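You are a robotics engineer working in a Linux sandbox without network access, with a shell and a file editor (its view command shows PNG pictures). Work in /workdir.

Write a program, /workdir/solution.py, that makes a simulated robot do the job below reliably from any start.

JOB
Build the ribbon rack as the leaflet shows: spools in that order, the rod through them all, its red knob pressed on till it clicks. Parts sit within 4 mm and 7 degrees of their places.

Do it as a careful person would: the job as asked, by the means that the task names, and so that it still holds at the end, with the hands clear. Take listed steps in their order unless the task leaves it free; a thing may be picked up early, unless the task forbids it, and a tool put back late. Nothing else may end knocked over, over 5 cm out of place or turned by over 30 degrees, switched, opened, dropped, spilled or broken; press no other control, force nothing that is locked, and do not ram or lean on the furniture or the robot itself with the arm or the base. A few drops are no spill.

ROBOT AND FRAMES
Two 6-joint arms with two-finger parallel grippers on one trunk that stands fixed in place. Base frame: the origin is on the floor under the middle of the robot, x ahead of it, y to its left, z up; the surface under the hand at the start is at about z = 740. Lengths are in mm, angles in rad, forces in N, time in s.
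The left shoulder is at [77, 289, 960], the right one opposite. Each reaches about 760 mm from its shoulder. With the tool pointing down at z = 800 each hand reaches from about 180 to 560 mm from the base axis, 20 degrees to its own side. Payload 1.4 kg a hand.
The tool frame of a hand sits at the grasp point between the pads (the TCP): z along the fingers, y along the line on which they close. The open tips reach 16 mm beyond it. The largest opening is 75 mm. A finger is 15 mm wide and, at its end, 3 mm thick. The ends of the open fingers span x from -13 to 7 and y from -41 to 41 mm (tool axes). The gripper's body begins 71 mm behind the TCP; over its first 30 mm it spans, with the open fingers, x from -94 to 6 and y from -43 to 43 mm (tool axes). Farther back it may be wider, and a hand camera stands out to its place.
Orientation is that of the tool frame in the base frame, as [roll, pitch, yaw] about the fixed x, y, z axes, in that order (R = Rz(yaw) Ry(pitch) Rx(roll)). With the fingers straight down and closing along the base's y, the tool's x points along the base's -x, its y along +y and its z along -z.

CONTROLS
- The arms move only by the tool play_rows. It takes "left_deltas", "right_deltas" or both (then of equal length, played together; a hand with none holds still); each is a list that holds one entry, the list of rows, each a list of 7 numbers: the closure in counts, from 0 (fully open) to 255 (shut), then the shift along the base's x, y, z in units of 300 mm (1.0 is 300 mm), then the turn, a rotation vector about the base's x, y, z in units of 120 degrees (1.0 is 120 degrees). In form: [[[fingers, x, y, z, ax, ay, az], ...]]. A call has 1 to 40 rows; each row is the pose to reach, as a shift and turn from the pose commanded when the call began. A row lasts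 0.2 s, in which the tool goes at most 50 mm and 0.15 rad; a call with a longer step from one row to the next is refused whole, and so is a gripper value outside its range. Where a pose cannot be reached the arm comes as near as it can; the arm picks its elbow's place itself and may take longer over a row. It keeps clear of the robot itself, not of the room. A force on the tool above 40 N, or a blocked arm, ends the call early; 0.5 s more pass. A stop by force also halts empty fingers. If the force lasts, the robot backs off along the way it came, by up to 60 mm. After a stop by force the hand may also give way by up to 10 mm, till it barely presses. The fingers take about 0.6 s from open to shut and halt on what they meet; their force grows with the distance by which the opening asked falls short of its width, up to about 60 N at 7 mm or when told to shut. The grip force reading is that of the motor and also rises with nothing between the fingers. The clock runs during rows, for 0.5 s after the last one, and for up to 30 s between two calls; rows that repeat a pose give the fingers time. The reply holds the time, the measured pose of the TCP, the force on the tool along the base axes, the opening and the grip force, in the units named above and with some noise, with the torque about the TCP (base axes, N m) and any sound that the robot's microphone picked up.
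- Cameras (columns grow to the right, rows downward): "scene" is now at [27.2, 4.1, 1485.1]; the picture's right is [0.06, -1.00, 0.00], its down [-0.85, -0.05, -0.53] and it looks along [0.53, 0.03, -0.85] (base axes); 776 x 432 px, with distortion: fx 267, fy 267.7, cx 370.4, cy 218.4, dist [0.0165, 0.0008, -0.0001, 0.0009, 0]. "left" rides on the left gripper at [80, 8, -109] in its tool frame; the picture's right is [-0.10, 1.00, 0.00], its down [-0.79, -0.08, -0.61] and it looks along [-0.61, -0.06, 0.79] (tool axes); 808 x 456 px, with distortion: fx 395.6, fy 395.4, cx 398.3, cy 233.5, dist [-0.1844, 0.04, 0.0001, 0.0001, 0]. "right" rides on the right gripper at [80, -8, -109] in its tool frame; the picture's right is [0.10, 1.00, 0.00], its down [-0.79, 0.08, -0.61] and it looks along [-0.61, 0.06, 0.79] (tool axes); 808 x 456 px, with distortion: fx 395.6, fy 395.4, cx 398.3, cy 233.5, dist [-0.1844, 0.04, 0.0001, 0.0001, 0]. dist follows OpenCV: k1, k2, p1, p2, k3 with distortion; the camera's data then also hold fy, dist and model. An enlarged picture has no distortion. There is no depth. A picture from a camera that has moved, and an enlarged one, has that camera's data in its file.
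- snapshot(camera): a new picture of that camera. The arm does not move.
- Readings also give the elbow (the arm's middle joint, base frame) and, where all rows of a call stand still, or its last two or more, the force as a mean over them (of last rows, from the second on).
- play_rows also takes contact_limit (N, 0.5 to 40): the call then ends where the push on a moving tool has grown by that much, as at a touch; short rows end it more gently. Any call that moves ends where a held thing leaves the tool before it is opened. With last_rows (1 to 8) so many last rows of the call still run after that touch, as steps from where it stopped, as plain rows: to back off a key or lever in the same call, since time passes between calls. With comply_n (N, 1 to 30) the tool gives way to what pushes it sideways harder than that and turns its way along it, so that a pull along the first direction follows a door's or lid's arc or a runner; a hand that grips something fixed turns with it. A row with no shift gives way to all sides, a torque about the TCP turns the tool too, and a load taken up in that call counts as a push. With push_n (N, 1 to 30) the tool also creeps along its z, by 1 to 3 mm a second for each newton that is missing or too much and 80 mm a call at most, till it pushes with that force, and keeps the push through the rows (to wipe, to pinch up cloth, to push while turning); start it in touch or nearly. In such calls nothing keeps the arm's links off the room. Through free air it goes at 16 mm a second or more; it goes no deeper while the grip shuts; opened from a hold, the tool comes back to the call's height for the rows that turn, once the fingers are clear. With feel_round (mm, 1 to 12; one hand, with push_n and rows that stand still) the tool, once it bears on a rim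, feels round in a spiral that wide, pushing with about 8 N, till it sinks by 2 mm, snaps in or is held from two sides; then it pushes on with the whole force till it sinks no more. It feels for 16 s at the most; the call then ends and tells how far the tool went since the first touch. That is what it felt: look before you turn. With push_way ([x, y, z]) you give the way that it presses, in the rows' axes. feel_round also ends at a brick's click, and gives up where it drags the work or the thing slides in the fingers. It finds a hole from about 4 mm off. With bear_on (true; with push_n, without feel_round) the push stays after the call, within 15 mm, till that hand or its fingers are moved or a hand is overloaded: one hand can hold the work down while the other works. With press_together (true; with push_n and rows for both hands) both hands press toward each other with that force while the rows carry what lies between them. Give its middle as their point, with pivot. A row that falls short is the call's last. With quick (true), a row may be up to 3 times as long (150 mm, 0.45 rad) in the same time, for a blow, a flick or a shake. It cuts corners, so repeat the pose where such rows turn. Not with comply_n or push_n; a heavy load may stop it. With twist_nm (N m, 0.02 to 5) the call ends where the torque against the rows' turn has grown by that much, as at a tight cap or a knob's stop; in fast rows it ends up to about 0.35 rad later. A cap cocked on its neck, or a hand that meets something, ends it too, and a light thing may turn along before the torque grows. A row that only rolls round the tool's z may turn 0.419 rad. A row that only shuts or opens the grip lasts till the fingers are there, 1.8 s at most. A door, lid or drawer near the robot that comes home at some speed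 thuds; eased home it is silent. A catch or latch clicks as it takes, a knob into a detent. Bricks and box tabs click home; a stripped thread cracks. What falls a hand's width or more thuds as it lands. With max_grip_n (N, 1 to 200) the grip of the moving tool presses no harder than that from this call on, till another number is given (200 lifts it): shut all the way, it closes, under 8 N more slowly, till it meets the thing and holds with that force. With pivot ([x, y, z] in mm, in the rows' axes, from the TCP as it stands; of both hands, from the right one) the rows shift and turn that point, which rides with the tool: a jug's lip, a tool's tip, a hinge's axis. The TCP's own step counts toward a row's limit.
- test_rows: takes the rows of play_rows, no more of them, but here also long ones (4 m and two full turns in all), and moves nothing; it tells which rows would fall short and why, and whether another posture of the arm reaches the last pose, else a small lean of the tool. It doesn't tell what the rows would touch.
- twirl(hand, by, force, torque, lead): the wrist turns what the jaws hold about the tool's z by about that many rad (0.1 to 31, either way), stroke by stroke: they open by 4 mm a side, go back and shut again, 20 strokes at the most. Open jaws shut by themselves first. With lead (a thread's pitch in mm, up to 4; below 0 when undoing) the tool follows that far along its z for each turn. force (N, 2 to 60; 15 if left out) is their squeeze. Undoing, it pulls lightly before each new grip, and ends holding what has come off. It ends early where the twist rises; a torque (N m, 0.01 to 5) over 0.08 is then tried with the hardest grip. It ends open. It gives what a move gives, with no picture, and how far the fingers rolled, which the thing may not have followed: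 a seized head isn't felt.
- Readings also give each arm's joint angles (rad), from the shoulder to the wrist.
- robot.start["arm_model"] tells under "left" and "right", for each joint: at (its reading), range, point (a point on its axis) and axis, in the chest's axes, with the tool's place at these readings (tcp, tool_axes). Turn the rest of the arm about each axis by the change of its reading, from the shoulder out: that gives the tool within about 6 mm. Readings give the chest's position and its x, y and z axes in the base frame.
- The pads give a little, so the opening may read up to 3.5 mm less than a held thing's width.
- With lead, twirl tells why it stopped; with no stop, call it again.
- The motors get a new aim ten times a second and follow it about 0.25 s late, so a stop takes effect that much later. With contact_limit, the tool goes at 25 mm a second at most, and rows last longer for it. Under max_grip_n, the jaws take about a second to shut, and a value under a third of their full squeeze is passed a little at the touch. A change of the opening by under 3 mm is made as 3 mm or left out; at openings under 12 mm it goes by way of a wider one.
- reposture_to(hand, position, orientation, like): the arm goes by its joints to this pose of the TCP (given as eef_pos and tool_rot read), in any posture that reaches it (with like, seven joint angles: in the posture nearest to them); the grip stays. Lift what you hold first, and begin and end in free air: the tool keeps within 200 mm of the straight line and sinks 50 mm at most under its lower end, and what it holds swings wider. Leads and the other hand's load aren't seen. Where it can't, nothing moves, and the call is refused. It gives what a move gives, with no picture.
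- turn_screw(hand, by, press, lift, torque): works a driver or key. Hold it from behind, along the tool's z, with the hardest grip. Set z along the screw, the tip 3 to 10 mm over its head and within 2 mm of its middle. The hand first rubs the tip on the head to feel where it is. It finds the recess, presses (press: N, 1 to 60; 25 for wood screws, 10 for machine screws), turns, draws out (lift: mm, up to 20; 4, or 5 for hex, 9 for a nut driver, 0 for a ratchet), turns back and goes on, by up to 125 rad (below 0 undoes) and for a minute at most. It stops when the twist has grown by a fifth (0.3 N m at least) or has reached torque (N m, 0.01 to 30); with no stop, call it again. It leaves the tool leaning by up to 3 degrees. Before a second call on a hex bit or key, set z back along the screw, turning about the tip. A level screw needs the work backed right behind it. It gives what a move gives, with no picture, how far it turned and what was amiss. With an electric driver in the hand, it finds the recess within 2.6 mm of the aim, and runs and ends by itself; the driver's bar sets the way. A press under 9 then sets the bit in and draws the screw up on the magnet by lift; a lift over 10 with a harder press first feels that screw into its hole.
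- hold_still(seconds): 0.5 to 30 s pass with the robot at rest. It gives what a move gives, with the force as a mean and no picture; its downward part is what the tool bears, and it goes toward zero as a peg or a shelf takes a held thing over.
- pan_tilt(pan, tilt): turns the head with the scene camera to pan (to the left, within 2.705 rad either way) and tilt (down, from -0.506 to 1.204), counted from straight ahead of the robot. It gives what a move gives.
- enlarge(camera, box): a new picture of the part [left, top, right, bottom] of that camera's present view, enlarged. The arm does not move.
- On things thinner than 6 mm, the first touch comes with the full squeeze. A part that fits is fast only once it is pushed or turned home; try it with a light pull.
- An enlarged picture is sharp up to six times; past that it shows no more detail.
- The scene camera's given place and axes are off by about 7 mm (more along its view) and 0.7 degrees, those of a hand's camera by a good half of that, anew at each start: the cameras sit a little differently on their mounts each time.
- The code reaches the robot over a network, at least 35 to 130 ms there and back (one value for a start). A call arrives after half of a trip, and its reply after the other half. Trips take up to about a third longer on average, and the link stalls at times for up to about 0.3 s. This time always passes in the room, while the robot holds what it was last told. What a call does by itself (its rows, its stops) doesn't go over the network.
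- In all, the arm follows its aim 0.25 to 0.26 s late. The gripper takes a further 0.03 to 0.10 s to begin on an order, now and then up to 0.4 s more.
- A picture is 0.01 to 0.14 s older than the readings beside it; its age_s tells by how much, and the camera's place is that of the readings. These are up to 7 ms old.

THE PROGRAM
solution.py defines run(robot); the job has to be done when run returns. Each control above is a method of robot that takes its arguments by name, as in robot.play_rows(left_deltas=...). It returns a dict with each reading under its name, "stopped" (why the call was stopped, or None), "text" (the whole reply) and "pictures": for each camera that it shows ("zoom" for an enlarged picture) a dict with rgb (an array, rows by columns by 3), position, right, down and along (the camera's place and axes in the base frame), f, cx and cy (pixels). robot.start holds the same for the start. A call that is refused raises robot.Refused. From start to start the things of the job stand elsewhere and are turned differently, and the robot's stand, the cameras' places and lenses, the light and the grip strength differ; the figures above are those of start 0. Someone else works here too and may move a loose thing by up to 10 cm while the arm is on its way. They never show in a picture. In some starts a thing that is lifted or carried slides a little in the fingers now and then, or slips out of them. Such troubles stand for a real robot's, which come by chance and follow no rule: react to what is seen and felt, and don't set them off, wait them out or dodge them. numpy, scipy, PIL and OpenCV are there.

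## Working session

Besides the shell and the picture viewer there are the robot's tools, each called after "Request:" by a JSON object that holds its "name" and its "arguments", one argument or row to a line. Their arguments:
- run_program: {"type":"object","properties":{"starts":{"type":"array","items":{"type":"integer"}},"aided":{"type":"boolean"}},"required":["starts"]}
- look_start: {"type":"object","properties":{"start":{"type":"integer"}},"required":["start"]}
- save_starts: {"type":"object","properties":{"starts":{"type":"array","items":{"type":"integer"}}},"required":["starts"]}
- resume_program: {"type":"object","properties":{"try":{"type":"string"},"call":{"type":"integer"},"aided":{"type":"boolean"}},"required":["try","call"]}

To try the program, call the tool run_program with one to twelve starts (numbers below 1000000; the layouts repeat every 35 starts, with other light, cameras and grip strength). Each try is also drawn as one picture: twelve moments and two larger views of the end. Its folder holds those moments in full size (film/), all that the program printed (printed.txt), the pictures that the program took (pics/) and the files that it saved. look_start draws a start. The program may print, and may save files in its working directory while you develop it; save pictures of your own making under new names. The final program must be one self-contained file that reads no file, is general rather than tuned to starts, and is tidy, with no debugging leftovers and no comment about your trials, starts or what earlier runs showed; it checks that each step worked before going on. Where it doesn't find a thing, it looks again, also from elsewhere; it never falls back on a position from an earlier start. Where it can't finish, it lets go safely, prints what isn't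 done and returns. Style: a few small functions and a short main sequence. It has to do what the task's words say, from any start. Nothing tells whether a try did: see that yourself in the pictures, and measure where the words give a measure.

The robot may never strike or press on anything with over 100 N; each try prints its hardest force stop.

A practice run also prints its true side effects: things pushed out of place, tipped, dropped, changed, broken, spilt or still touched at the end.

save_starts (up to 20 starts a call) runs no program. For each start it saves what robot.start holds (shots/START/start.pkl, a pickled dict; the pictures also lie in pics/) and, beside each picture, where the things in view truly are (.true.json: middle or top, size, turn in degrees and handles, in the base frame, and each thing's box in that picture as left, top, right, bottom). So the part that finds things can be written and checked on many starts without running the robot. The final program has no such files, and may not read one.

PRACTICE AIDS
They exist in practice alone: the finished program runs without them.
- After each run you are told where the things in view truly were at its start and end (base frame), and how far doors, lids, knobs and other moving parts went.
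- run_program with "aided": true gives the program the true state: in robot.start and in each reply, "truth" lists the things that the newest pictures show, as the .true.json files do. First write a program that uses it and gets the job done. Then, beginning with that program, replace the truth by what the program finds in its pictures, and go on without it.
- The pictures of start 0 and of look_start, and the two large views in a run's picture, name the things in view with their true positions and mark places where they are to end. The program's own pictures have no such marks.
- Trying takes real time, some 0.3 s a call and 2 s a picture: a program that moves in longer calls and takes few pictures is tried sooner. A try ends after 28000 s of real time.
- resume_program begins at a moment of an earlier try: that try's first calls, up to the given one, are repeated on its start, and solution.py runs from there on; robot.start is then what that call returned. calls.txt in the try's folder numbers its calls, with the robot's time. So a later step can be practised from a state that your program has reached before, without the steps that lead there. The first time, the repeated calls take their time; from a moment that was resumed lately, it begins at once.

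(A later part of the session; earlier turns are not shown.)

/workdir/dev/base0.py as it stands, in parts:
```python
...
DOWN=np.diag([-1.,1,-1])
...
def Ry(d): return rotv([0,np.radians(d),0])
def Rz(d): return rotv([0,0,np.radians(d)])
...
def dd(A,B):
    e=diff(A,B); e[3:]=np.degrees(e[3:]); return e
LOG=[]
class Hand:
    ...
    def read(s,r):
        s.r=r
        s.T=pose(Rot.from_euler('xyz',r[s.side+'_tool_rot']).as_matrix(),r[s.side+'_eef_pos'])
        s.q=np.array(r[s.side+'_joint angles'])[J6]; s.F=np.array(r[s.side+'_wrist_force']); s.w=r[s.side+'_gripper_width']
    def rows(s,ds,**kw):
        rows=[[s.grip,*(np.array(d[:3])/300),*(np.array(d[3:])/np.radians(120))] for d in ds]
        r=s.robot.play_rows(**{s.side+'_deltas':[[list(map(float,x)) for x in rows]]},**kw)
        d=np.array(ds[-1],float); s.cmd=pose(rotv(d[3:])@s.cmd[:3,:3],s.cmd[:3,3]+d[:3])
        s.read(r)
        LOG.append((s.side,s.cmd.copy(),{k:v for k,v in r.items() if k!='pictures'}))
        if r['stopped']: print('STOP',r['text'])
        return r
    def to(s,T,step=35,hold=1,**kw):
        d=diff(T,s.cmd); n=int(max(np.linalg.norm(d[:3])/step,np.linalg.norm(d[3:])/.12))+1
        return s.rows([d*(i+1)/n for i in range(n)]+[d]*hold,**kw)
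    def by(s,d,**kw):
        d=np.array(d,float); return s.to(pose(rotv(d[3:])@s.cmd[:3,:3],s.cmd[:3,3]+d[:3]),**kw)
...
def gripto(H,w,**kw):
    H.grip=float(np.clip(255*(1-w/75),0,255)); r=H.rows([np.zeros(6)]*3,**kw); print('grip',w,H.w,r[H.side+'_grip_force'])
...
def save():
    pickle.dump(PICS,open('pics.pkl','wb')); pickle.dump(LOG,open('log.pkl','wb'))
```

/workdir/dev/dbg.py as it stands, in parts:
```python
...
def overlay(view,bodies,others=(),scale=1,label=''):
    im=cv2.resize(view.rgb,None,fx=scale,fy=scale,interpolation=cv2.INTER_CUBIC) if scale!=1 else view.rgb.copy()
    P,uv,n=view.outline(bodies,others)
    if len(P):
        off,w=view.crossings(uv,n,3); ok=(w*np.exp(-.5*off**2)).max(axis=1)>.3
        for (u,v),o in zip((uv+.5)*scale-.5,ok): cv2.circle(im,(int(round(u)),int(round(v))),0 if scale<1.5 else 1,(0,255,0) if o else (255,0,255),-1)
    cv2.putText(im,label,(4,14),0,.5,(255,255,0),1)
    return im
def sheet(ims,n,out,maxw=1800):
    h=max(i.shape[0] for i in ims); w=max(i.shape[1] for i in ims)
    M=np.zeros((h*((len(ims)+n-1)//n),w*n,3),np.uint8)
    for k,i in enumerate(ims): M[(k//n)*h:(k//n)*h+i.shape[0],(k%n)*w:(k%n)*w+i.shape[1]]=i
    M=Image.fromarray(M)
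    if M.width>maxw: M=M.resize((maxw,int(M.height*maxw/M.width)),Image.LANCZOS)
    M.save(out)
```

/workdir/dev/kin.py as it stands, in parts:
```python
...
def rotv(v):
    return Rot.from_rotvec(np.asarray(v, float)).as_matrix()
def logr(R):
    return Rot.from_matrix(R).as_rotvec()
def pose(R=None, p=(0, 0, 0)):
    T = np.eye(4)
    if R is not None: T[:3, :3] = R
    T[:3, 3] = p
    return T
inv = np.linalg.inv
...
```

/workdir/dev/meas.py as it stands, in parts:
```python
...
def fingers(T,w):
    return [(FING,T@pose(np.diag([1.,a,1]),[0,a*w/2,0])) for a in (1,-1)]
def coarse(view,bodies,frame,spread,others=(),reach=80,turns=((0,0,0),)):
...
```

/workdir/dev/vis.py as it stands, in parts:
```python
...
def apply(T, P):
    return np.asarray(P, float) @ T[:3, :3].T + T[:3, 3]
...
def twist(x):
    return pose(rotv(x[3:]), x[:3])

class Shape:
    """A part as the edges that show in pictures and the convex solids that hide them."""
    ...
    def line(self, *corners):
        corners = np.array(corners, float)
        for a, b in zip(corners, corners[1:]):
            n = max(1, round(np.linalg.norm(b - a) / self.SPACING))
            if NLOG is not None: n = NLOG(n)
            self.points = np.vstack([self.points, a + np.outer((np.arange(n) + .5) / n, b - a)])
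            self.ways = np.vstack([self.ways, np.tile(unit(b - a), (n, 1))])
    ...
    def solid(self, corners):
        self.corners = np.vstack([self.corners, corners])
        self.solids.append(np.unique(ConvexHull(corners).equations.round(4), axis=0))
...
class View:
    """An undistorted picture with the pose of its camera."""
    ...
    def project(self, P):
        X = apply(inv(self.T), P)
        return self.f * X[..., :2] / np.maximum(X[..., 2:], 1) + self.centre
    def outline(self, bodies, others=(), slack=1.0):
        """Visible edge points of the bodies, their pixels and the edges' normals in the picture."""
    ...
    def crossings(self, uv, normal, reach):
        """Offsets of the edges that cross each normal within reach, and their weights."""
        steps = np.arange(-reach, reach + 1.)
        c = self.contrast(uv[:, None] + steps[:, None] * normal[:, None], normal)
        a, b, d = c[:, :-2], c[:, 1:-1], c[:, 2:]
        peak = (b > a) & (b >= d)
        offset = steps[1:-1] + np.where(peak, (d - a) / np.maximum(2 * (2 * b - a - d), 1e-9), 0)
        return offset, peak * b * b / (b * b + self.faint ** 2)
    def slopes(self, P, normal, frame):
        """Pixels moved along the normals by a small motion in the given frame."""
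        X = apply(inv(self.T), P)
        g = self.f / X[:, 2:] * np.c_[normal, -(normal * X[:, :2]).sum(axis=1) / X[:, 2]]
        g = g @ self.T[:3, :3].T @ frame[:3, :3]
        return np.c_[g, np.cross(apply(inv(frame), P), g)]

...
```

View /tmp/c.png

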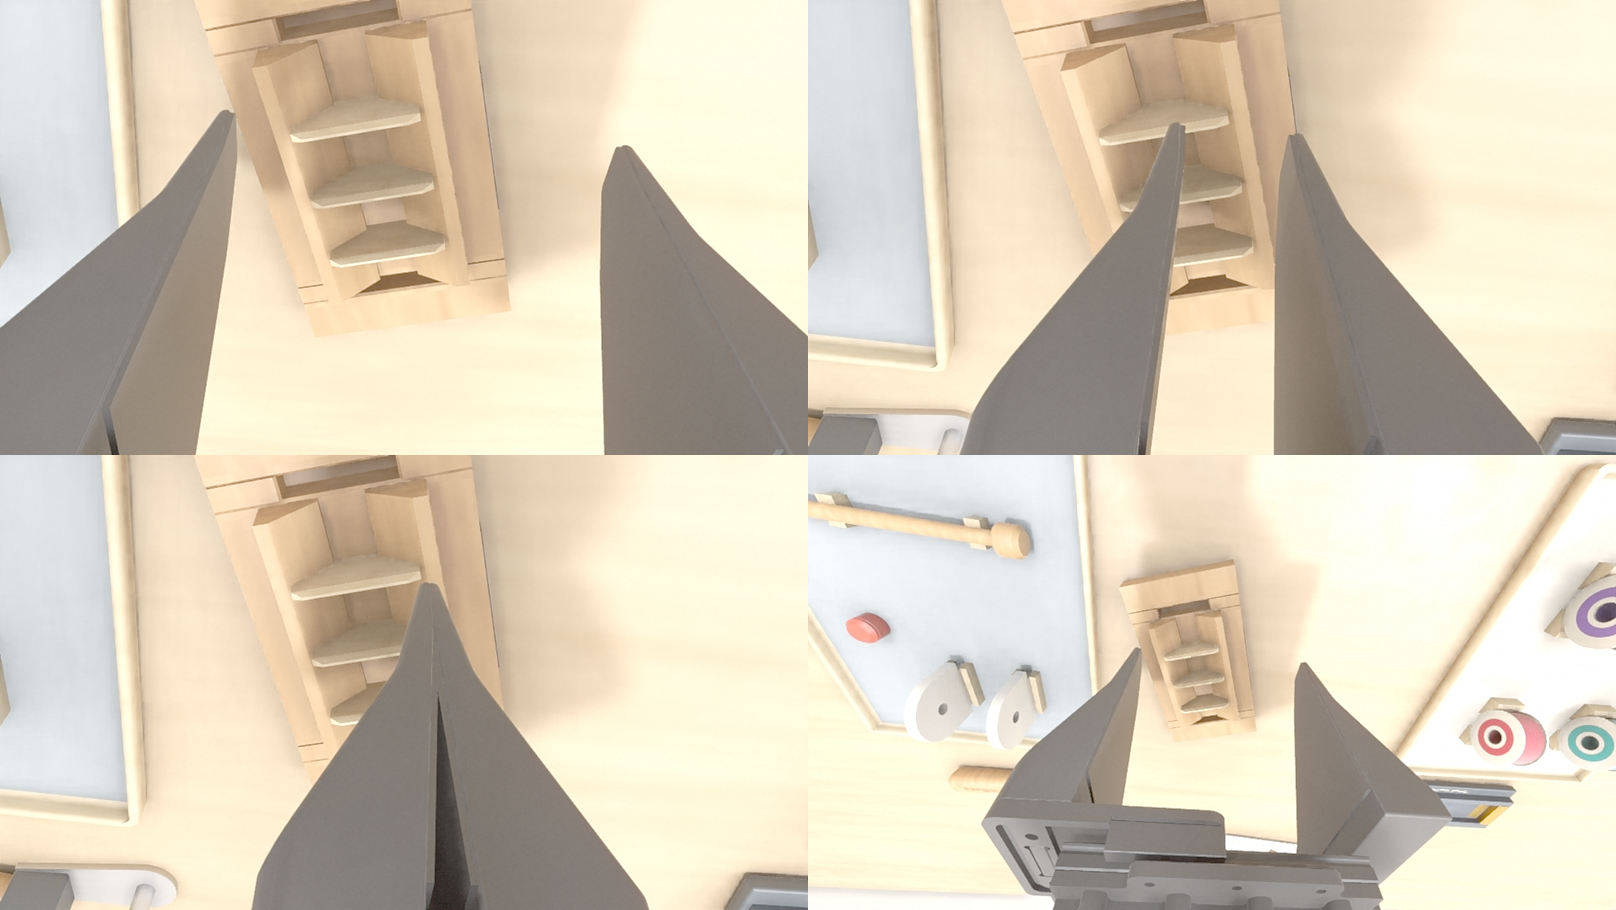

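```bash
cd /workdir; cat >> dev/shapes0.py <<'E'
FINGP=dict(x0=7.,z0=12.,y0=1.3,xk=7.,yk=5.5,zk=-8.,xo=7.,yo=24.,zo=-42.,xb=-4.,zb=12.,xs=-45.,ys=2.,zs=-32.,yt=2.6)
def finger_shape(x0,z0,y0,xk,yk,zk,xo,yo,zo,xb,zb,xs,ys,zs,yt):
    s=Shape()
    s.line((x0,yt,z0-1),(xk,yk,zk),(xo,yo,zo))
    s.line((x0,0,z0),(x0,yt,z0))
    s.line((x0,0,z0),(xb,0,zb),(xs,ys,zs))
    s.solid([(x0,0,z0),(x0,yt,z0),(xb,0,zb),(xb,yt,zb),(xs,ys,zs),(xs,ys+4,zs),(xk,yk,zk),(xo,2.5,zo),(xo,10,zo)])
    return s
E
cat > /tmp/t.py <<'E'
exec(open('dev/meas.py').read())
from scipy.optimize import least_squares
Q=pickle.load(open('runs/009_start22/pics.pkl','rb'))
MOUNT={'left':pose(rotv(np.radians([-28.5,-31.3,91.77])),[80,8,-109]),'right':pose(rotv(np.radians([-30.65,-27.67,81.04])),[80,-8,-109])}
V={}
for k in ('own75','own20','own0','ownf75'):
    v=View(Q[k]); v.T=MOUNT['right'].copy(); V[k]=v
obs={'tip':[('own75',75,-1,227,111),('own75',75,1,625,146),('own20',20.2,-1,369,124),('own20',20.2,1,489,134),('own0',0,-1,425,128),('own0',0,1,436,129)],
'kink':[('own75',75,-1,162,190),('own75',75,1,697,236),('own20',20.2,-1,322,209),('own20',20.2,1,540,224),('own0',0,-1,401,206),('own0',0,1,472,212)],
'back':[('own75',75,-1,238,147),('own75',75,1,603,186),('own20',20.2,1,470,172)],
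'low':[('ownf75',75,-1,217,293),('own20',20.2,-1,190,372),('own0',0,-1,296,360)],
'corner':[('ownf75',75,-1,174,368),('ownf75',75,1,640,361)]}
for n,o in obs.items():
    f=lambda x:np.concatenate([V[k].project(np.array([x[0],x[3]+a*(w/2+x[1]),x[2]]))-(u,v) for k,w,a,u,v in o])
    r=least_squares(f,[5,0,0,0.]); print(n,r.x,r.fun.std())
# side view: back-project the outline on the finger's plane
for k,pts in (('f0z',[(365,110),(428,100),(445,112),(600,238),(700,308),(808,365),(395,455)]),('g0z',[(341,97),(362,94),(440,155),(500,186),(576,196),(582,230),(357,252),(581,323),(368,290)])):
    v=View(Q[k]); T=pose(rotv(np.radians([-.4,2.7,-2.5]))@DOWN,[385,-71,878]); B=inv(T)@v.T
    for u,w in pts:
        d=B[:3,:3]@np.r_[(np.array([u,w])-v.centre)/v.f,1]; yy=12 if w<170 or k=='f0z' else 30; t=(yy-B[1,3])/d[1]; print(k,(u,w),B[:3,3]+t*d)
E
python3 /tmp/t.py
```

```text
tip [ 5.49  1.28 13.49  6.99] 0.9186829670154748
kink [  6.55   6.64 -14.21   6.5 ] 4.50517890485184
back [-3.52 -0.61 13.43  6.87] 2.714435114821339
low [ 13.48 122.65 -53.93 109.75] 7.140924098734077
corner [-454.46  390.55  192.31   81.05] 10.990255746911588
f0z (365, 110) [15.9  12.   14.57]
f0z (428, 100) [ 5.07 12.   14.81]
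f0z (445, 112) [ 2.48 12.   12.44]
f0z (600, 238) [-20.85  12.   -11.95]
f0z (700, 308) [-36.19  12.   -25.86]
f0z (808, 365) [-53.18  12.   -37.79]
f0z (395, 455) [ 18.59  12.   -43.61]
g0z (341, 97) [15.45 12.   14.18]
g0z (362, 94) [ 5.1  12.   14.26]
g0z (440, 155) [-28.81  12.   -19.9 ]
g0z (500, 186) [-53.19  30.   -43.25]
g0z (576, 196) [-87.38  30.   -52.39]
g0z (582, 230) [-88.24  30.   -68.22]
g0z (357, 252) [ 16.35  30.   -64.6 ]
g0z (581, 323) [ -82.59   30.   -110.74]
g0z (368, 290) [ 13.61  30.   -82.66]
```

```bash
cd /workdir; cat > /tmp/t.py <<'E'
exec(open('dev/meas.py').read())
Q=pickle.load(open('runs/009_start22/pics.pkl','rb'))
MOUNT={'left':pose(rotv(np.radians([-28.5,-31.3,91.77])),[80,8,-109]),'right':pose(rotv(np.radians([-30.65,-27.67,81.04])),[80,-8,-109])}
def undist(p):
    K=np.array([[p['f'],0,p['cx']],[0,p['fy'],p['cy']],[0,0,1]]); K2=np.array([[742,0,391],[0,742,208],[0,0,1.]])
    m=cv2.initUndistortRectifyMap(K,np.array(p['dist']),None,K2,(808,455),cv2.CV_32FC1)
    return dict(p,rgb=cv2.remap(p['rgb'],*m,cv2.INTER_CUBIC),f=742,cx=391,cy=208)
FP=dict(x0=5.5,z0=13.5,xk=6.5,yk=5.8,zk=-13.,xo=7.,yo=22.,zo=-40.,xb=-5.,zb=13.,xs=-46.,ys=1.,zs=-26.,yt=2.6)
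def jaws(w,x0,z0,xk,yk,zk,xo,yo,zo,xb,zb,xs,ys,zs,yt):
    s=Shape()
    for a in (1,-1):
        f=lambda *P:[(x,a*(w/2+y),z) for x,y,z in P]
        s.line(*f((x0,yt,z0-1.5),(xk,yk,zk),(xo,yo,zo)))
        s.line(*f((x0,yt*.8,z0),(x0,0.2,z0)));s.line(*f((x0,0,z0-.5),(xb,0,zb),(xs,ys,zs)))
        s.solid(f((x0,0,z0),(x0,yt,z0-1.5),(xb,0,zb),(xb,yt,zb-2),(xs,ys,zs),(xs,ys+3,zs),(xk,yk-1,zk),(xo,2.5,zo),(xo,7,zo)))
    return s
def cal(groups,par,free,iters):
    global NLOG
    keys=free
    for it in range(iters):
        n=len(keys)+6*len(groups); H=np.diag([1/4]*len(keys)+[1/16,1/16,1/16,*[1/np.radians(.4)**2]*3]*len(groups)); g=np.zeros(n); sc=[]; cache={}
        for i,G in enumerate(groups):
          sl=slice(len(keys)+6*i,len(keys)+6*i+6); T=twist(G['x']); g[sl]-=np.diag(H)[sl]*G['x']
          for v,w in G['v']:
            if w not in cache:
                ns=[]; NLOG=lambda n:(ns.append(n),n)[1]; S=jaws(w,**par); alt=[]
                for k in keys:
                    q=iter(ns); NLOG=lambda n:next(q); alt.append(jaws(w,**{**par,k:par[k]+.01}))
                NLOG=None; cache[w]=S,alt
            S,alt=cache[w]
            P,uv,nm=v.outline([(S,T)]); seen=v.seen; J=np.zeros((len(P),n))
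            for j,A in enumerate(alt): J[:,j]=((v.project(apply(T,A.points[seen]))-uv)*nm).sum(1)/.01
            J[:,sl]=v.slopes(P,nm,T); blur=max(1.3,5-it*.3)
            off,wt=v.crossings(uv,nm,int(3*blur)+2); wt=wt*np.exp(-.5*(off/blur)**2); tot=wt.sum(1); tr=tot/(tot+.3)/3*G['k']; goal=(wt*off).sum(1)/np.maximum(tot,1e-9)
            H+=J.T@(tr[:,None]*J); g+=J.T@(tr*goal); sc.append(wt.max(1).mean())
        x=np.linalg.solve(H,g)
        for j,k in enumerate(keys): par[k]=round(float(par[k]+x[j]),3)
        for i,G in enumerate(groups): G['x']=G['x']+x[len(keys)+6*i:len(keys)+6*i+6]
    X=np.array([G['x'] for G in groups]); X[:,3:]=np.degrees(X[:,3:])
    print(par); print(np.array(sc)); print('mean',X.mean(0),'sd',X.std(0),X[0]); return par
def mk(p,side):
    v=View(p); v.T=MOUNT[side].copy(); v.faint=.08; return v
groups=[dict(v=[(mk(Q['own75'],'right'),75),(mk(Q['own20'],'right'),20.2)],x=np.array([0,6.9,0,0,0,0.]),k=10)]
par=cal(groups,dict(FP),list(FP),15)
for s in range(35):
    d=pickle.load(open(f'shots/{s}/start.pkl','rb'))
    for side in ('left','right'):
        v=mk(undist(d['pictures'][side]),side); M,q,sd=coarse(v,[(jaws(75,**par),np.eye(4))],np.eye(4),[5,5,5,.4,.4,.4],reach=70)
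        groups.append(dict(v=[(v,75)],x=np.r_[M[:3,3],logr(M[:3,:3])],k=1))
par=cal(groups,par,list(FP),20)
sheet([overlay(v,[(jaws(w,**par),twist(G['x']))]) for G in groups[:3] for v,w in G['v']],2,'/tmp/c.png')
E
python3 /tmp/t.py
```

```text
{'x0': 4.928, 'z0': 15.85, 'xk': 5.396, 'yk': 7.737, 'zk': -12.252, 'xo': 5.453, 'yo': 19.819, 'zo': -41.306, 'xb': -8.461, 'zb': 13.91, 'xs': -44.631, 'ys': 1.73, 'zs': -27.4, 'yt': 3.314}
[0.89 0.79]
mean [-0.89  7.01  0.12 -0.1  -0.04  0.09] sd [0. 0. 0. 0. 0. 0.] [-0.89  7.01  0.12 -0.1  -0.04  0.09]
{'x0': 5.091, 'z0': 15.969, 'xk': 5.467, 'yk': 7.547, 'zk': -11.571, 'xo': 5.631, 'yo': 19.849, 'zo': -41.313, 'xb': -7.799, 'zb': 14.257, 'xs': -44.137, 'ys': 1.722, 'zs': -27.508, 'yt': 3.179}
[0.89 0.77 0.8  0.84 0.79 0.86 0.86 0.85 0.85 0.83 0.82 0.85 0.79 0.83 0.79 0.86 0.76 0.81 0.84 0.88 0.72 0.82 0.79 0.87 0.83 0.86 0.82 0.83 0.78 0.88 0.82
 0.88 0.85 0.86 0.83 0.87 0.74 0.82 0.72 0.83 0.8  0.84 0.81 0.9  0.84 0.85 0.76 0.86 0.86 0.85 0.8  0.77 0.8  0.85 0.84 0.82 0.84 0.77 0.81 0.87 0.82 0.84
 0.81 0.86 0.81 0.87 0.8  0.8  0.84 0.87 0.74 0.88]
mean [-0.    0.1  -0.    0.01 -0.    0.05] sd [3.71 2.48 3.65 0.21 0.21 0.19] [-0.98  7.02  0.2  -0.08  0.22  0.13]
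```

View /tmp/c.png

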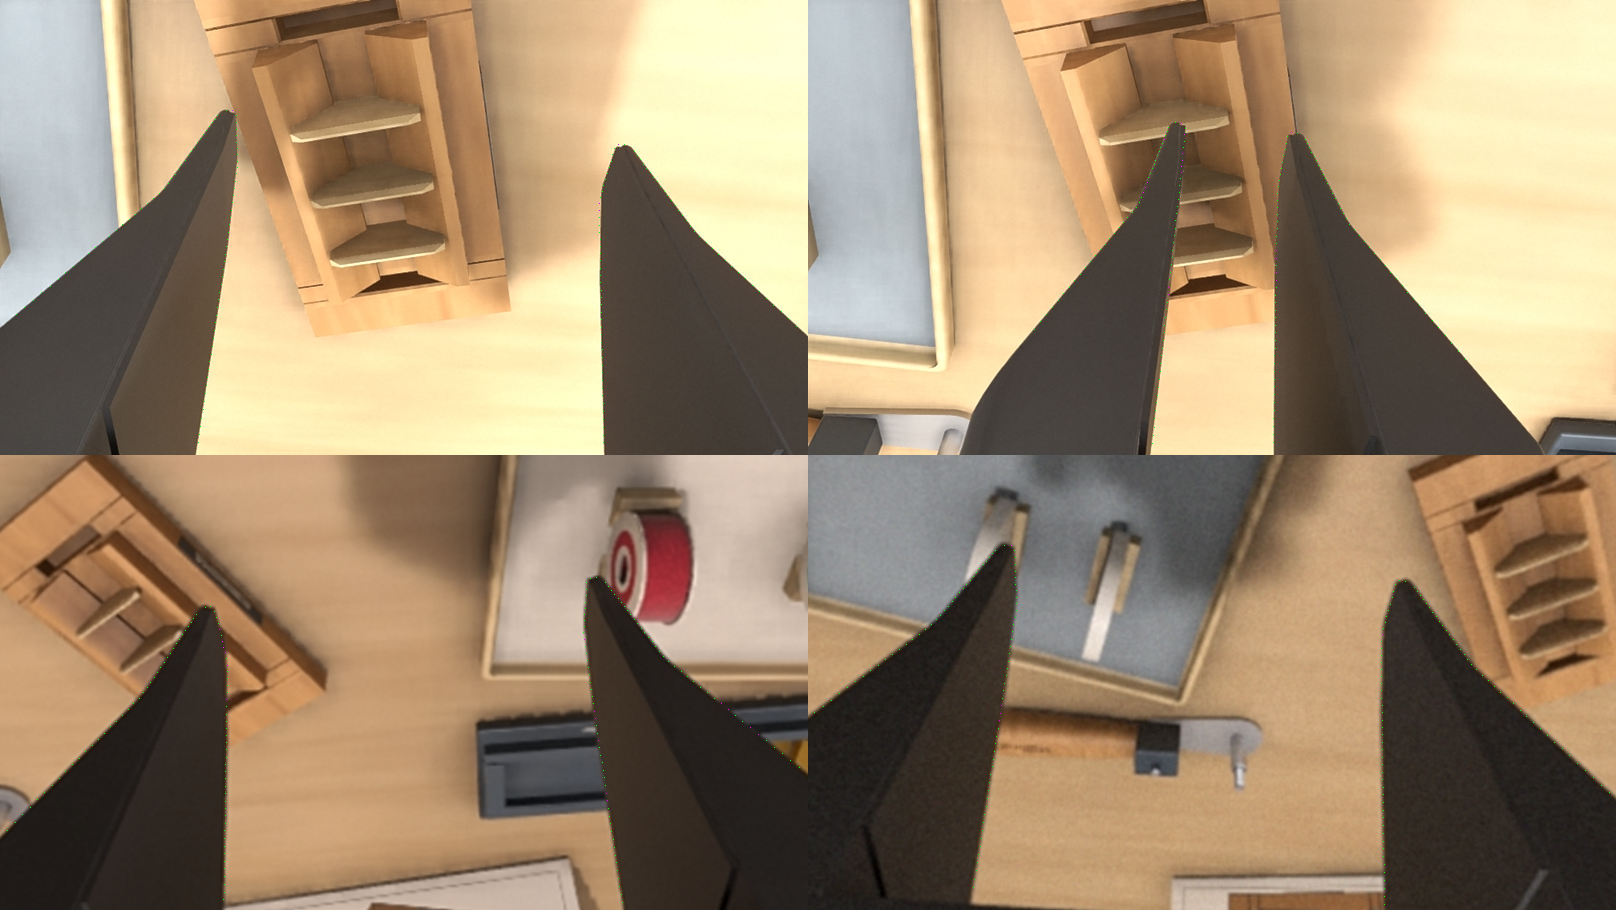

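```bash
cd /workdir
cat > dev/e5.py <<'E'
def run(robot):
    R=Hand(robot,'right'); L=Hand(robot,'left')
    robot.pan_tilt(pan=0,tilt=1.0)
    R.to(pose(DOWN,[300,-400,950])); gripto(L,0)
    for Rm in (Rz(-90)@Ry(-35)@DOWN, Ry(-35)@DOWN, DOWN):
        L.to(pose(Rm,[340,70,850])); L.to(pose(Rm,[340,70,775]))
        LOG.append('start')
        for i in range(25):
            L.by([0,0,-3,0,0,0],hold=1); print(dd(L.T,L.cmd),L.T[:3,3],L.F,L.r['left_moment'])
            if abs(L.F[2])>22: break
        for d in ([3,0,0],[3,0,0],[-3,0,0],[-3,0,0],[0,3,0],[0,3,0],[0,-3,0],[0,-3,0]):
            L.by(d+[0,0,0],hold=1); print('   ',dd(L.T,L.cmd),L.T[:3,3],L.F,L.r['left_moment'])
        L.to(pose(Rm,[340,70,850]))
    L.to(pose(DOWN,[340,70,800]))
    for i in range(8):
        L.rows([np.zeros(6)]); print('zero',dd(L.T,L.cmd))
    for i in range(12):
        L.rows([np.array([.3,0,0,0,0,0])]); print('tiny',dd(L.T,L.cmd))
    for i in range(8):
        L.rows([np.array([0,0,-.2*j*(-1)**i,0,0,0]) for j in range(1,16)]); print('slow',dd(L.T,L.cmd))
    for i in range(8):
        L.rows([np.array([0,0,-8*(-1)**i,0,0,0])]); print('fast',dd(L.T,L.cmd))
    r=L.rows([np.array([0,0,-3*j,0,0,0]) for j in range(1,25)],contact_limit=3); print(L.T[:3,3],L.F)
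    L.rows([np.zeros(6)]*2); print(L.T[:3,3],L.F)
    L.rows([np.array([0,0,20,0,0,0])]*2); print(L.T[:3,3],L.F)
    save()
E
cat dev/kin.py dev/base0.py dev/e5.py > solution.py
```

```text
(no output)
```

Request:
{"name": "run_program", "arguments": {
  "starts": [22]
}}

```text
start 22: the program ran to its end; ended at 129 s after 105 calls; force stops 0; side effects: none; picture: runs/010_start22/film.png
truly, at the start (base frame, mm): ribbon rack base middle [451.0, -74.0, 759.0], turned -164.0 degrees; red ribbon spool middle [490.0, 234.0, 773.0], turned 1.0 degrees; yellow ribbon spool middle [359.0, 333.0, 773.0], turned 1.0 degrees; teal ribbon spool middle [488.0, 334.0, 773.0], turned 1.0 degrees; purple ribbon spool middle [360.0, 233.0, 773.0], turned 1.0 degrees; white rack end middle [495.0, -234.0, 781.0], turned -93.0 degrees; white rack end middle [491.0, -294.0, 781.0], turned -93.0 degrees; wooden ribbon rod middle [352.0, -281.0, 760.0], turned -90.0 degrees; red end knob middle [438.0, -351.0, 754.0], turned -93.0 degrees; ribbon rod tray middle [422.0, -285.0, 748.0], turned -93.0 degrees; roller handle middle [640.0, -261.0, 765.0], turned -90.0 degrees; ribbon spool tray middle [424.0, 284.0, 749.0], turned -89.0 degrees
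truly, at the end (base frame, mm): ribbon rack base middle [451.0, -74.0, 759.0], turned -164.0 degrees; red ribbon spool middle [490.0, 234.0, 774.0], turned 1.0 degrees; yellow ribbon spool middle [358.0, 333.0, 774.0], turned 1.0 degrees; teal ribbon spool middle [488.0, 334.0, 774.0], turned 1.0 degrees; purple ribbon spool middle [360.0, 233.0, 773.0], turned 1.0 degrees; white rack end middle [495.0, -234.0, 781.0], turned -93.0 degrees; white rack end middle [491.0, -294.0, 781.0], turned -93.0 degrees; wooden ribbon rod middle [352.0, -281.0, 760.0], turned -90.0 degrees; red end knob middle [438.0, -351.0, 754.0], turned -93.0 degrees; ribbon spool tray middle [424.0, 284.0, 749.0], turned -89.0 degrees; ribbon rod tray middle [422.0, -285.0, 748.0], turned -93.0 degrees; iron type holder middle [640.0, 240.0, 750.0], turned -90.0 degrees; roller handle middle [640.0, -261.0, 765.0], turned -90.0 degrees
.11 -0.09]
zero [-1.9  -1.5   1.6  -0.32  0.11 -0.09]
zero [-1.9  -1.5   1.6  -0.21  0.11 -0.09]
zero [-2.   -1.5   1.6  -0.21  0.11 -0.09]
zero [-2.   -1.5   1.6  -0.21  0.11 -0.09]
zero [-2.   -1.5   1.5  -0.21  0.11 -0.09]
tiny [-1.4  -0.7   1.2  -0.21  0.11  0.03]
tiny [-1.6  -0.8   1.2  -0.21  0.11  0.03]
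tiny [-1.9  -0.8   1.2  -0.21  0.11  0.03]
tiny [-1.9  -0.7   0.9  -0.21  0.11  0.03]
tiny [-1.7  -1.3   0.6  -0.21  0.11  0.03]
tiny [-1.1  -2.2   1.   -0.32 -0.    0.03]
tiny [-0.7  -1.7   1.2  -0.32 -0.    0.03]
tiny [-1.   -1.7   1.2  -0.32 -0.    0.03]
tiny [-1.3  -1.7   1.2  -0.32 -0.    0.03]
tiny [-1.6  -1.6   1.2  -0.32 -0.    0.03]
tiny [-1.6  -0.5   0.6  -0.21  0.11  0.03]
tiny [-1.8  -0.8   0.2  -0.21  0.11  0.03]
slow [-0.9  -0.8   0.6  -0.21  0.11 -0.09]
slow [-0.9  -1.   -0.8  -0.21  0.11 -0.09]
slow [-0.8  -0.3   0.5  -0.09  0.17 -0.09]
slow [-0.8  -0.7  -0.9  -0.09  0.11 -0.09]
slow [-1.3  -1.2   0.2  -0.09  0.17 -0.21]
slow [-1.   -1.   -0.4  -0.09  0.11 -0.09]
slow [-0.7  -1.    1.5  -0.09  0.17 -0.09]
slow [-0.2  -1.2  -1.3  -0.21  0.11 -0.09]
fast [-0.8  -0.8   1.   -0.21  0.11 -0.09]
fast [-1.3  -0.4  -2.5  -0.09  0.17 -0.09]
fast [-0.5  -1.1   0.9  -0.21  0.11 -0.09]
fast [ 0.2  -1.3  -0.2  -0.09  0.17 -0.09]
fast [ 1.2  -1.9   1.7  -0.21  0.11 -0.09]
fast [-0.5  -1.6   0.2  -0.09  0.11 -0.21]
fast [ 0.1  -1.9   2.   -0.21  0.11 -0.09]
fast [-1.   -2.   -0.7  -0.09  0.17 -0.21]
STOP time: 127.1
left_eef_pos: [342.5, 68.7, 789.5]
left_tool_rot: [-3.14, -0.003, 3.14]
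left_wrist_force: [1.0, -0.5, 0.1]
left_moment: [-0.06, 0.04, 0.0]
left_gripper_width: 0.0
left_grip_force: 43.6
left_joint angles: [0.616, 0.686, 0.0, 1.688, 0.768, 1.567, 0.613]
left_elbow: [213.1, 192.0, 1164.0]
right_eef_pos: [299.4, -398.7, 949.8]
right_tool_rot: [3.14, -0.002, -3.14]
right_wrist_force: [1.6, -0.4, 1.0]
right_moment: [0.02, 0.04, 0.0]
right_gripper_width: 75.0
right_grip_force: 0.1
right_joint angles: [-0.335, 0.115, 0.0, 1.824, 1.204, 1.569, -0.337]
right_elbow: [108.0, -316.9, 1221.8]
left joints allow a turn about the tool's z of: [2.793, -1.396]
chest position: [-0.2, 0.1, 960.0]
chest axes: [[1.0, 0.0, 0.0], [0.0, 1.0, 0.0], [0.0, 0.0, 1.0]]
head pan, tilt: [-0.002, 1.002]
stopped in row 5 (left hand): the force on the tool changed by as much as was asked; the commanded pose now lies on the row's line, as far along as the tool got
[342.5  68.7 789.5] [ 1.  -0.5  0.1]
[343.   68.2 790. ] [ 0.   0.3 -1.6]
[343.1  68.1 810.8] [ 0.7 -0.4 -0.5]
```

```bash
cd /workdir; grep -v '^\(right\|chest\|head\)' runs/010_start22/printed.txt | sed 's/  */ /g'
```

```text
grip 0 0.0 43.8
[-0.5 1.1 0.1 -0.12 0.07 0.13] [339.5 71.1 772.1] [-0.1 -0.1 0.3] [0.0, 0.02, 0.03]
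[-0.7 0.6 0.8 -0.12 0.07 0.07] [339.3 70.6 769.8] [0.1 0.6 1.2] [0.01, -0.03, 0.01]
[-0.8 0.6 0.8 -0.12 0.07 0.07] [339.2 70.6 766.8] [-0.2 1. 1.1] [0.03, -0.01, 0.02]
[-0.8 0.4 0. -0.12 0.07 0.07] [339.2 70.4 763. ] [-1. 1.3 1.4] [0.01, 0.03, -0.02]
[-0.8 0.8 0. -0.01 0.26 0.11] [339.2 70.8 760. ] [-1.6 -0.1 0.9] [0.04, 0.03, -0.02]
[-0.2 0.5 0.9 -0.01 0.17 0.07] [339.8 70.5 757.9] [-0.8 -0.4 0.2] [0.04, -0.01, 0.02]
[-0.6 0. 2.6 -0.3 0.4 0.13] [339.4 70. 756.6] [-2.4 2.8 7.8] [-0.01, -0.02, -0.02]
[-1.1 -0.2 5.1 -0.24 0.5 0.06] [338.9 69.8 756.1] [-4.2 5.1 14.6] [0.39, -0.06, -0.05]
[-1.4 -0.2 7.1 -0.18 0.59 -0. ] [338.6 69.8 755.1] [-6.1 7.3 27.5] [0.87, -0.11, -0.13]
 [-3.8 0.4 6.9 -0.03 1.67 0.45] [339.2 70.4 754.9] [-6.9 5.1 30.2] [1.33, -0.19, -0.04]
 [-6.5 0.2 7.1 0.06 2.19 0.77] [339.5 70.2 755.1] [-6. 5. 28.2] [1.15, -0.16, -0.07]
 [-4.2 0.1 7. -0.08 1.39 0.3 ] [338.8 70.1 755. ] [-3.5 4.9 30.7] [1.72, -0.1, -0.1]
 [-1.6 -0.1 6.8 -0.13 0.73 0.07] [338.4 69.9 754.8] [-2.9 4.5 28.6] [1.54, -0.07, -0.1]
 [-0.5 -0.9 6.4 -0.18 0.4 0.19] [339.5 72.1 754.4] [-4. 0.6 30.5] [2.32, -0.12, 0.01]
 [-0.1 -3.3 7. -0.18 0.17 0.29] [339.9 72.7 755. ] [-4. -4.6 28.1] [3.16, -0.2, 0.04]
 [-0.4 -1.1 6.5 -0.18 0.31 0.25] [339.6 71.9 754.5] [-5.8 3.2 31.6] [1.73, -0.1, -0.12]
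 [-1.7 0.3 6.2 -0.12 0.59 -0. ] [338.3 70.3 754.2] [-5.5 6.1 30.1] [1.28, -0.12, -0.17]
[-0.3 0.6 -1.1 0.03 -0.01 -0.3 ] [339.7 70.6 770.9] [-0.6 -0.5 1.3] [-0.02, 0.01, -0.02]
[ 0.4 0.2 -0.9 0.03 -0.01 -0.19] [340.4 70.2 768.1] [-1.2 0.5 1.8] [-0.01, -0.02, -0.01]
[ 0.5 0.4 -0.7 -0.07 -0.01 -0.14] [340.5 70.4 765.3] [-0.8 0.2 0.8] [0.02, 0.03, 0.0]
[-0.2 0.2 -0.4 0.08 0.11 -0.21] [339.8 70.2 762.6] [-0.1 1.2 0.7] [0.0, -0.02, 0.0]
[ 0.8 0.4 1. -0.07 -0.01 -0.14] [340.8 70.4 761. ] [0.4 0. 1. ] [0.02, 0.02, 0.01]
[ 0.8 0.3 0.4 0.02 -0.01 -0.19] [340.8 70.3 757.4] [-0.7 0.3 1.4] [0.01, 0.02, -0.02]
[ 0.9 0.6 2.7 0.17 -0.12 -0.09] [340.9 70.6 756.7] [-3.9 1.9 9.1] [0.0, 0.05, -0.01]
[ 0.9 0.8 5.1 0.49 -0.3 -0.26] [340.9 70.8 756.1] [-9.1 3.7 19.9] [-0.05, 0.06, 0.06]
[ 0.8 1.5 6.5 1.05 -0.48 -0.38] [340.8 71.5 754.5] [-13.2 5. 30.5] [-0.03, 0.13, 0.06]
 [-2.4 2.3 5.4 1.38 -0.2 -0.84] [340.6 72.3 753.4] [-15. 3.8 32.3] [-0.02, 0.03, 0.04]
 [-5.1 2.8 4.9 1.5 0.54 -0.95] [340.9 72.8 752.9] [-15.7 3.2 32.3] [-0.04, 0.04, 0.05]
 [-2.4 2.3 5.7 1.39 0.08 -0.9 ] [340.6 72.3 753.7] [-13.2 2.4 32.7] [0.01, 0.14, -0.01]
 [ 0.2 2. 5.7 1.37 -0.6 -1. ] [340.2 72. 753.7] [-12.7 2.4 31.7] [0.03, 0.13, -0.01]
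 [ 1.1 -1. 7. 0.72 -0.7 -0.89] [341.1 72. 755. ] [-12.5 1.9 30.8] [0.05, 0.12, 0.01]
 [ 1.3 -3.2 6.3 0.07 -0.7 -0.84] [341.3 72.8 754.3] [-13.6 1. 30.9] [0.11, 0.12, 0.0]
 [ 1. -0.6 6.7 0.35 -0.64 -0.93] [341. 72.4 754.7] [-12.9 4. 30.4] [-0.04, 0.06, -0.02]
 [ 0.7 1.8 6.6 1.23 -0.72 -1.04] [340.7 71.8 754.6] [-14.3 4.1 30.6] [-0.02, 0.07, 0.01]
[-0.4 0.8 0.8 0.09 -0.29 0.03] [339.6 70.8 772.8] [-0.4 0.7 1.2] [0.01, 0.0, -0.01]
[-0.9 1.1 0.6 0.21 -0.29 0.03] [339.1 71.1 769.6] [0.6 0.5 0.3] [-0.02, 0.0, 0.01]
[-0.9 0.8 -0.5 0.09 -0.29 0.03] [339.1 70.8 765.5] [ 0. -0.1 0.1] [0.02, 0.0, 0.01]
[-0.3 0.8 0.5 0.09 -0.29 0.03] [339.7 70.8 763.5] [0.6 0.8 0.7] [0.02, 0.03, 0.0]
[-0.5 0.3 0.3 0.21 -0.29 0.03] [339.5 70.3 760.3] [-1.8 1.1 1.2] [0.07, -0.02, 0.01]
[-0.2 0.5 0.9 0.21 -0.17 -0.09] [339.8 70.5 757.9] [-1.7 0.5 0.2] [0.02, -0.02, 0.04]
[ 0.2 0.7 2.4 0.09 -0.17 0.03] [340.2 70.7 756.4] [-1. 0.4 5.1] [0.0, -0.02, 0.01]
[-0.7 0.1 4.9 0.09 -0.17 -0.09] [339.3 70.1 755.9] [0.3 1.6 9.8] [0.02, 0.02, -0.02]
[-0.9 0.2 7.4 -0.09 0.52 -0.21] [339.1 70.2 755.4] [-0.4 1.3 14.5] [0.05, -0.04, 0.0]
[-1.1 0. 9.8 0.02 0.69 -0.21] [338.9 70. 754.8] [-0.1 1.9 20.4] [0.05, -0.18, -0.02]
[-1.4 -0.1 12.3 0.09 0.8 -0.21] [338.6 69.9 754.3] [ 1.1 2.5 25.5] [0.01, -0.27, 0.03]
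 [-4. 0.2 12.4 0.09 1.49 -0.21] [339. 70.2 754.4] [ 1.2 1.2 24.2] [0.0, -0.25, 0.03]
 [-6.1 0.7 12.8 0.09 2.12 -0.09] [339.9 70.7 754.8] [ 1.6 -0.9 23.9] [0.03, -0.18, -0.03]
 [-4.1 0.3 12.5 -0.09 1.78 -0.32] [338.9 70.3 754.5] [ 2. 0.7 23.9] [-0.01, -0.19, 0.04]
 [-2.2 0.7 12. -0.03 1.2 -0.32] [337.8 70.7 754. ] [ 2. 2.4 24.6] [0.02, -0.23, -0.01]
 [-2.7 -1.3 11.4 -0.32 1.09 -0.2 ] [337.3 71.7 753.4] [ 2.2 -0.2 24.8] [0.06, -0.26, 0.01]
 [-2.5 -3. 11.4 -0.89 1.09 -0.08] [337.5 73. 753.4] [ 1.7 0. 25.5] [0.09, -0.2, -0.03]
 [-2.3 -1.9 11.8 -0.83 1.09 -0.31] [337.7 71.1 753.8] [ 1.8 1.8 26.9] [-0.02, -0.31, -0.01]
 [-2. 0.5 11.9 -0.26 0.92 -0.32] [338. 70.5 753.9] [ 1.5 1.5 25.9] [0.02, -0.18, 0.07]
zero [-1.8 -1.6 1.7 -0.32 0.11 -0.09]
zero [-1.9 -1.6 1.7 -0.32 0.11 -0.09]
zero [-1.9 -1.5 1.7 -0.32 0.11 -0.09]
zero [-1.9 -1.5 1.6 -0.32 0.11 -0.09]
zero [-1.9 -1.5 1.6 -0.21 0.11 -0.09]
zero [-2. -1.5 1.6 -0.21 0.11 -0.09]
zero [-2. -1.5 1.6 -0.21 0.11 -0.09]
zero [-2. -1.5 1.5 -0.21 0.11 -0.09]
tiny [-1.4 -0.7 1.2 -0.21 0.11 0.03]
tiny [-1.6 -0.8 1.2 -0.21 0.11 0.03]
tiny [-1.9 -0.8 1.2 -0.21 0.11 0.03]
tiny [-1.9 -0.7 0.9 -0.21 0.11 0.03]
tiny [-1.7 -1.3 0.6 -0.21 0.11 0.03]
tiny [-1.1 -2.2 1. -0.32 -0. 0.03]
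tiny [-0.7 -1.7 1.2 -0.32 -0. 0.03]
tiny [-1. -1.7 1.2 -0.32 -0. 0.03]
tiny [-1.3 -1.7 1.2 -0.32 -0. 0.03]
tiny [-1.6 -1.6 1.2 -0.32 -0. 0.03]
tiny [-1.6 -0.5 0.6 -0.21 0.11 0.03]
tiny [-1.8 -0.8 0.2 -0.21 0.11 0.03]
slow [-0.9 -0.8 0.6 -0.21 0.11 -0.09]
slow [-0.9 -1. -0.8 -0.21 0.11 -0.09]
slow [-0.8 -0.3 0.5 -0.09 0.17 -0.09]
slow [-0.8 -0.7 -0.9 -0.09 0.11 -0.09]
slow [-1.3 -1.2 0.2 -0.09 0.17 -0.21]
slow [-1. -1. -0.4 -0.09 0.11 -0.09]
slow [-0.7 -1. 1.5 -0.09 0.17 -0.09]
slow [-0.2 -1.2 -1.3 -0.21 0.11 -0.09]
fast [-0.8 -0.8 1. -0.21 0.11 -0.09]
fast [-1.3 -0.4 -2.5 -0.09 0.17 -0.09]
fast [-0.5 -1.1 0.9 -0.21 0.11 -0.09]
fast [ 0.2 -1.3 -0.2 -0.09 0.17 -0.09]
fast [ 1.2 -1.9 1.7 -0.21 0.11 -0.09]
fast [-0.5 -1.6 0.2 -0.09 0.11 -0.21]
fast [ 0.1 -1.9 2. -0.21 0.11 -0.09]
fast [-1. -2. -0.7 -0.09 0.17 -0.21]
STOP time: 127.1
left_eef_pos: [342.5, 68.7, 789.5]
left_tool_rot: [-3.14, -0.003, 3.14]
left_wrist_force: [1.0, -0.5, 0.1]
left_moment: [-0.06, 0.04, 0.0]
left_gripper_width: 0.0
left_grip_force: 43.6
left_joint angles: [0.616, 0.686, 0.0, 1.688, 0.768, 1.567, 0.613]
left_elbow: [213.1, 192.0, 1164.0]
left joints allow a turn about the tool's z of: [2.793, -1.396]
stopped in row 5 (left hand): the force on the tool changed by as much as was asked; the commanded pose now lies on the row's line, as far along as the tool got
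[342.5 68.7 789.5] [ 1. -0.5 0.1]
[343. 68.2 790. ] [ 0. 0.3 -1.6]
[343.1 68.1 810.8] [ 0.7 -0.4 -0.5]
```

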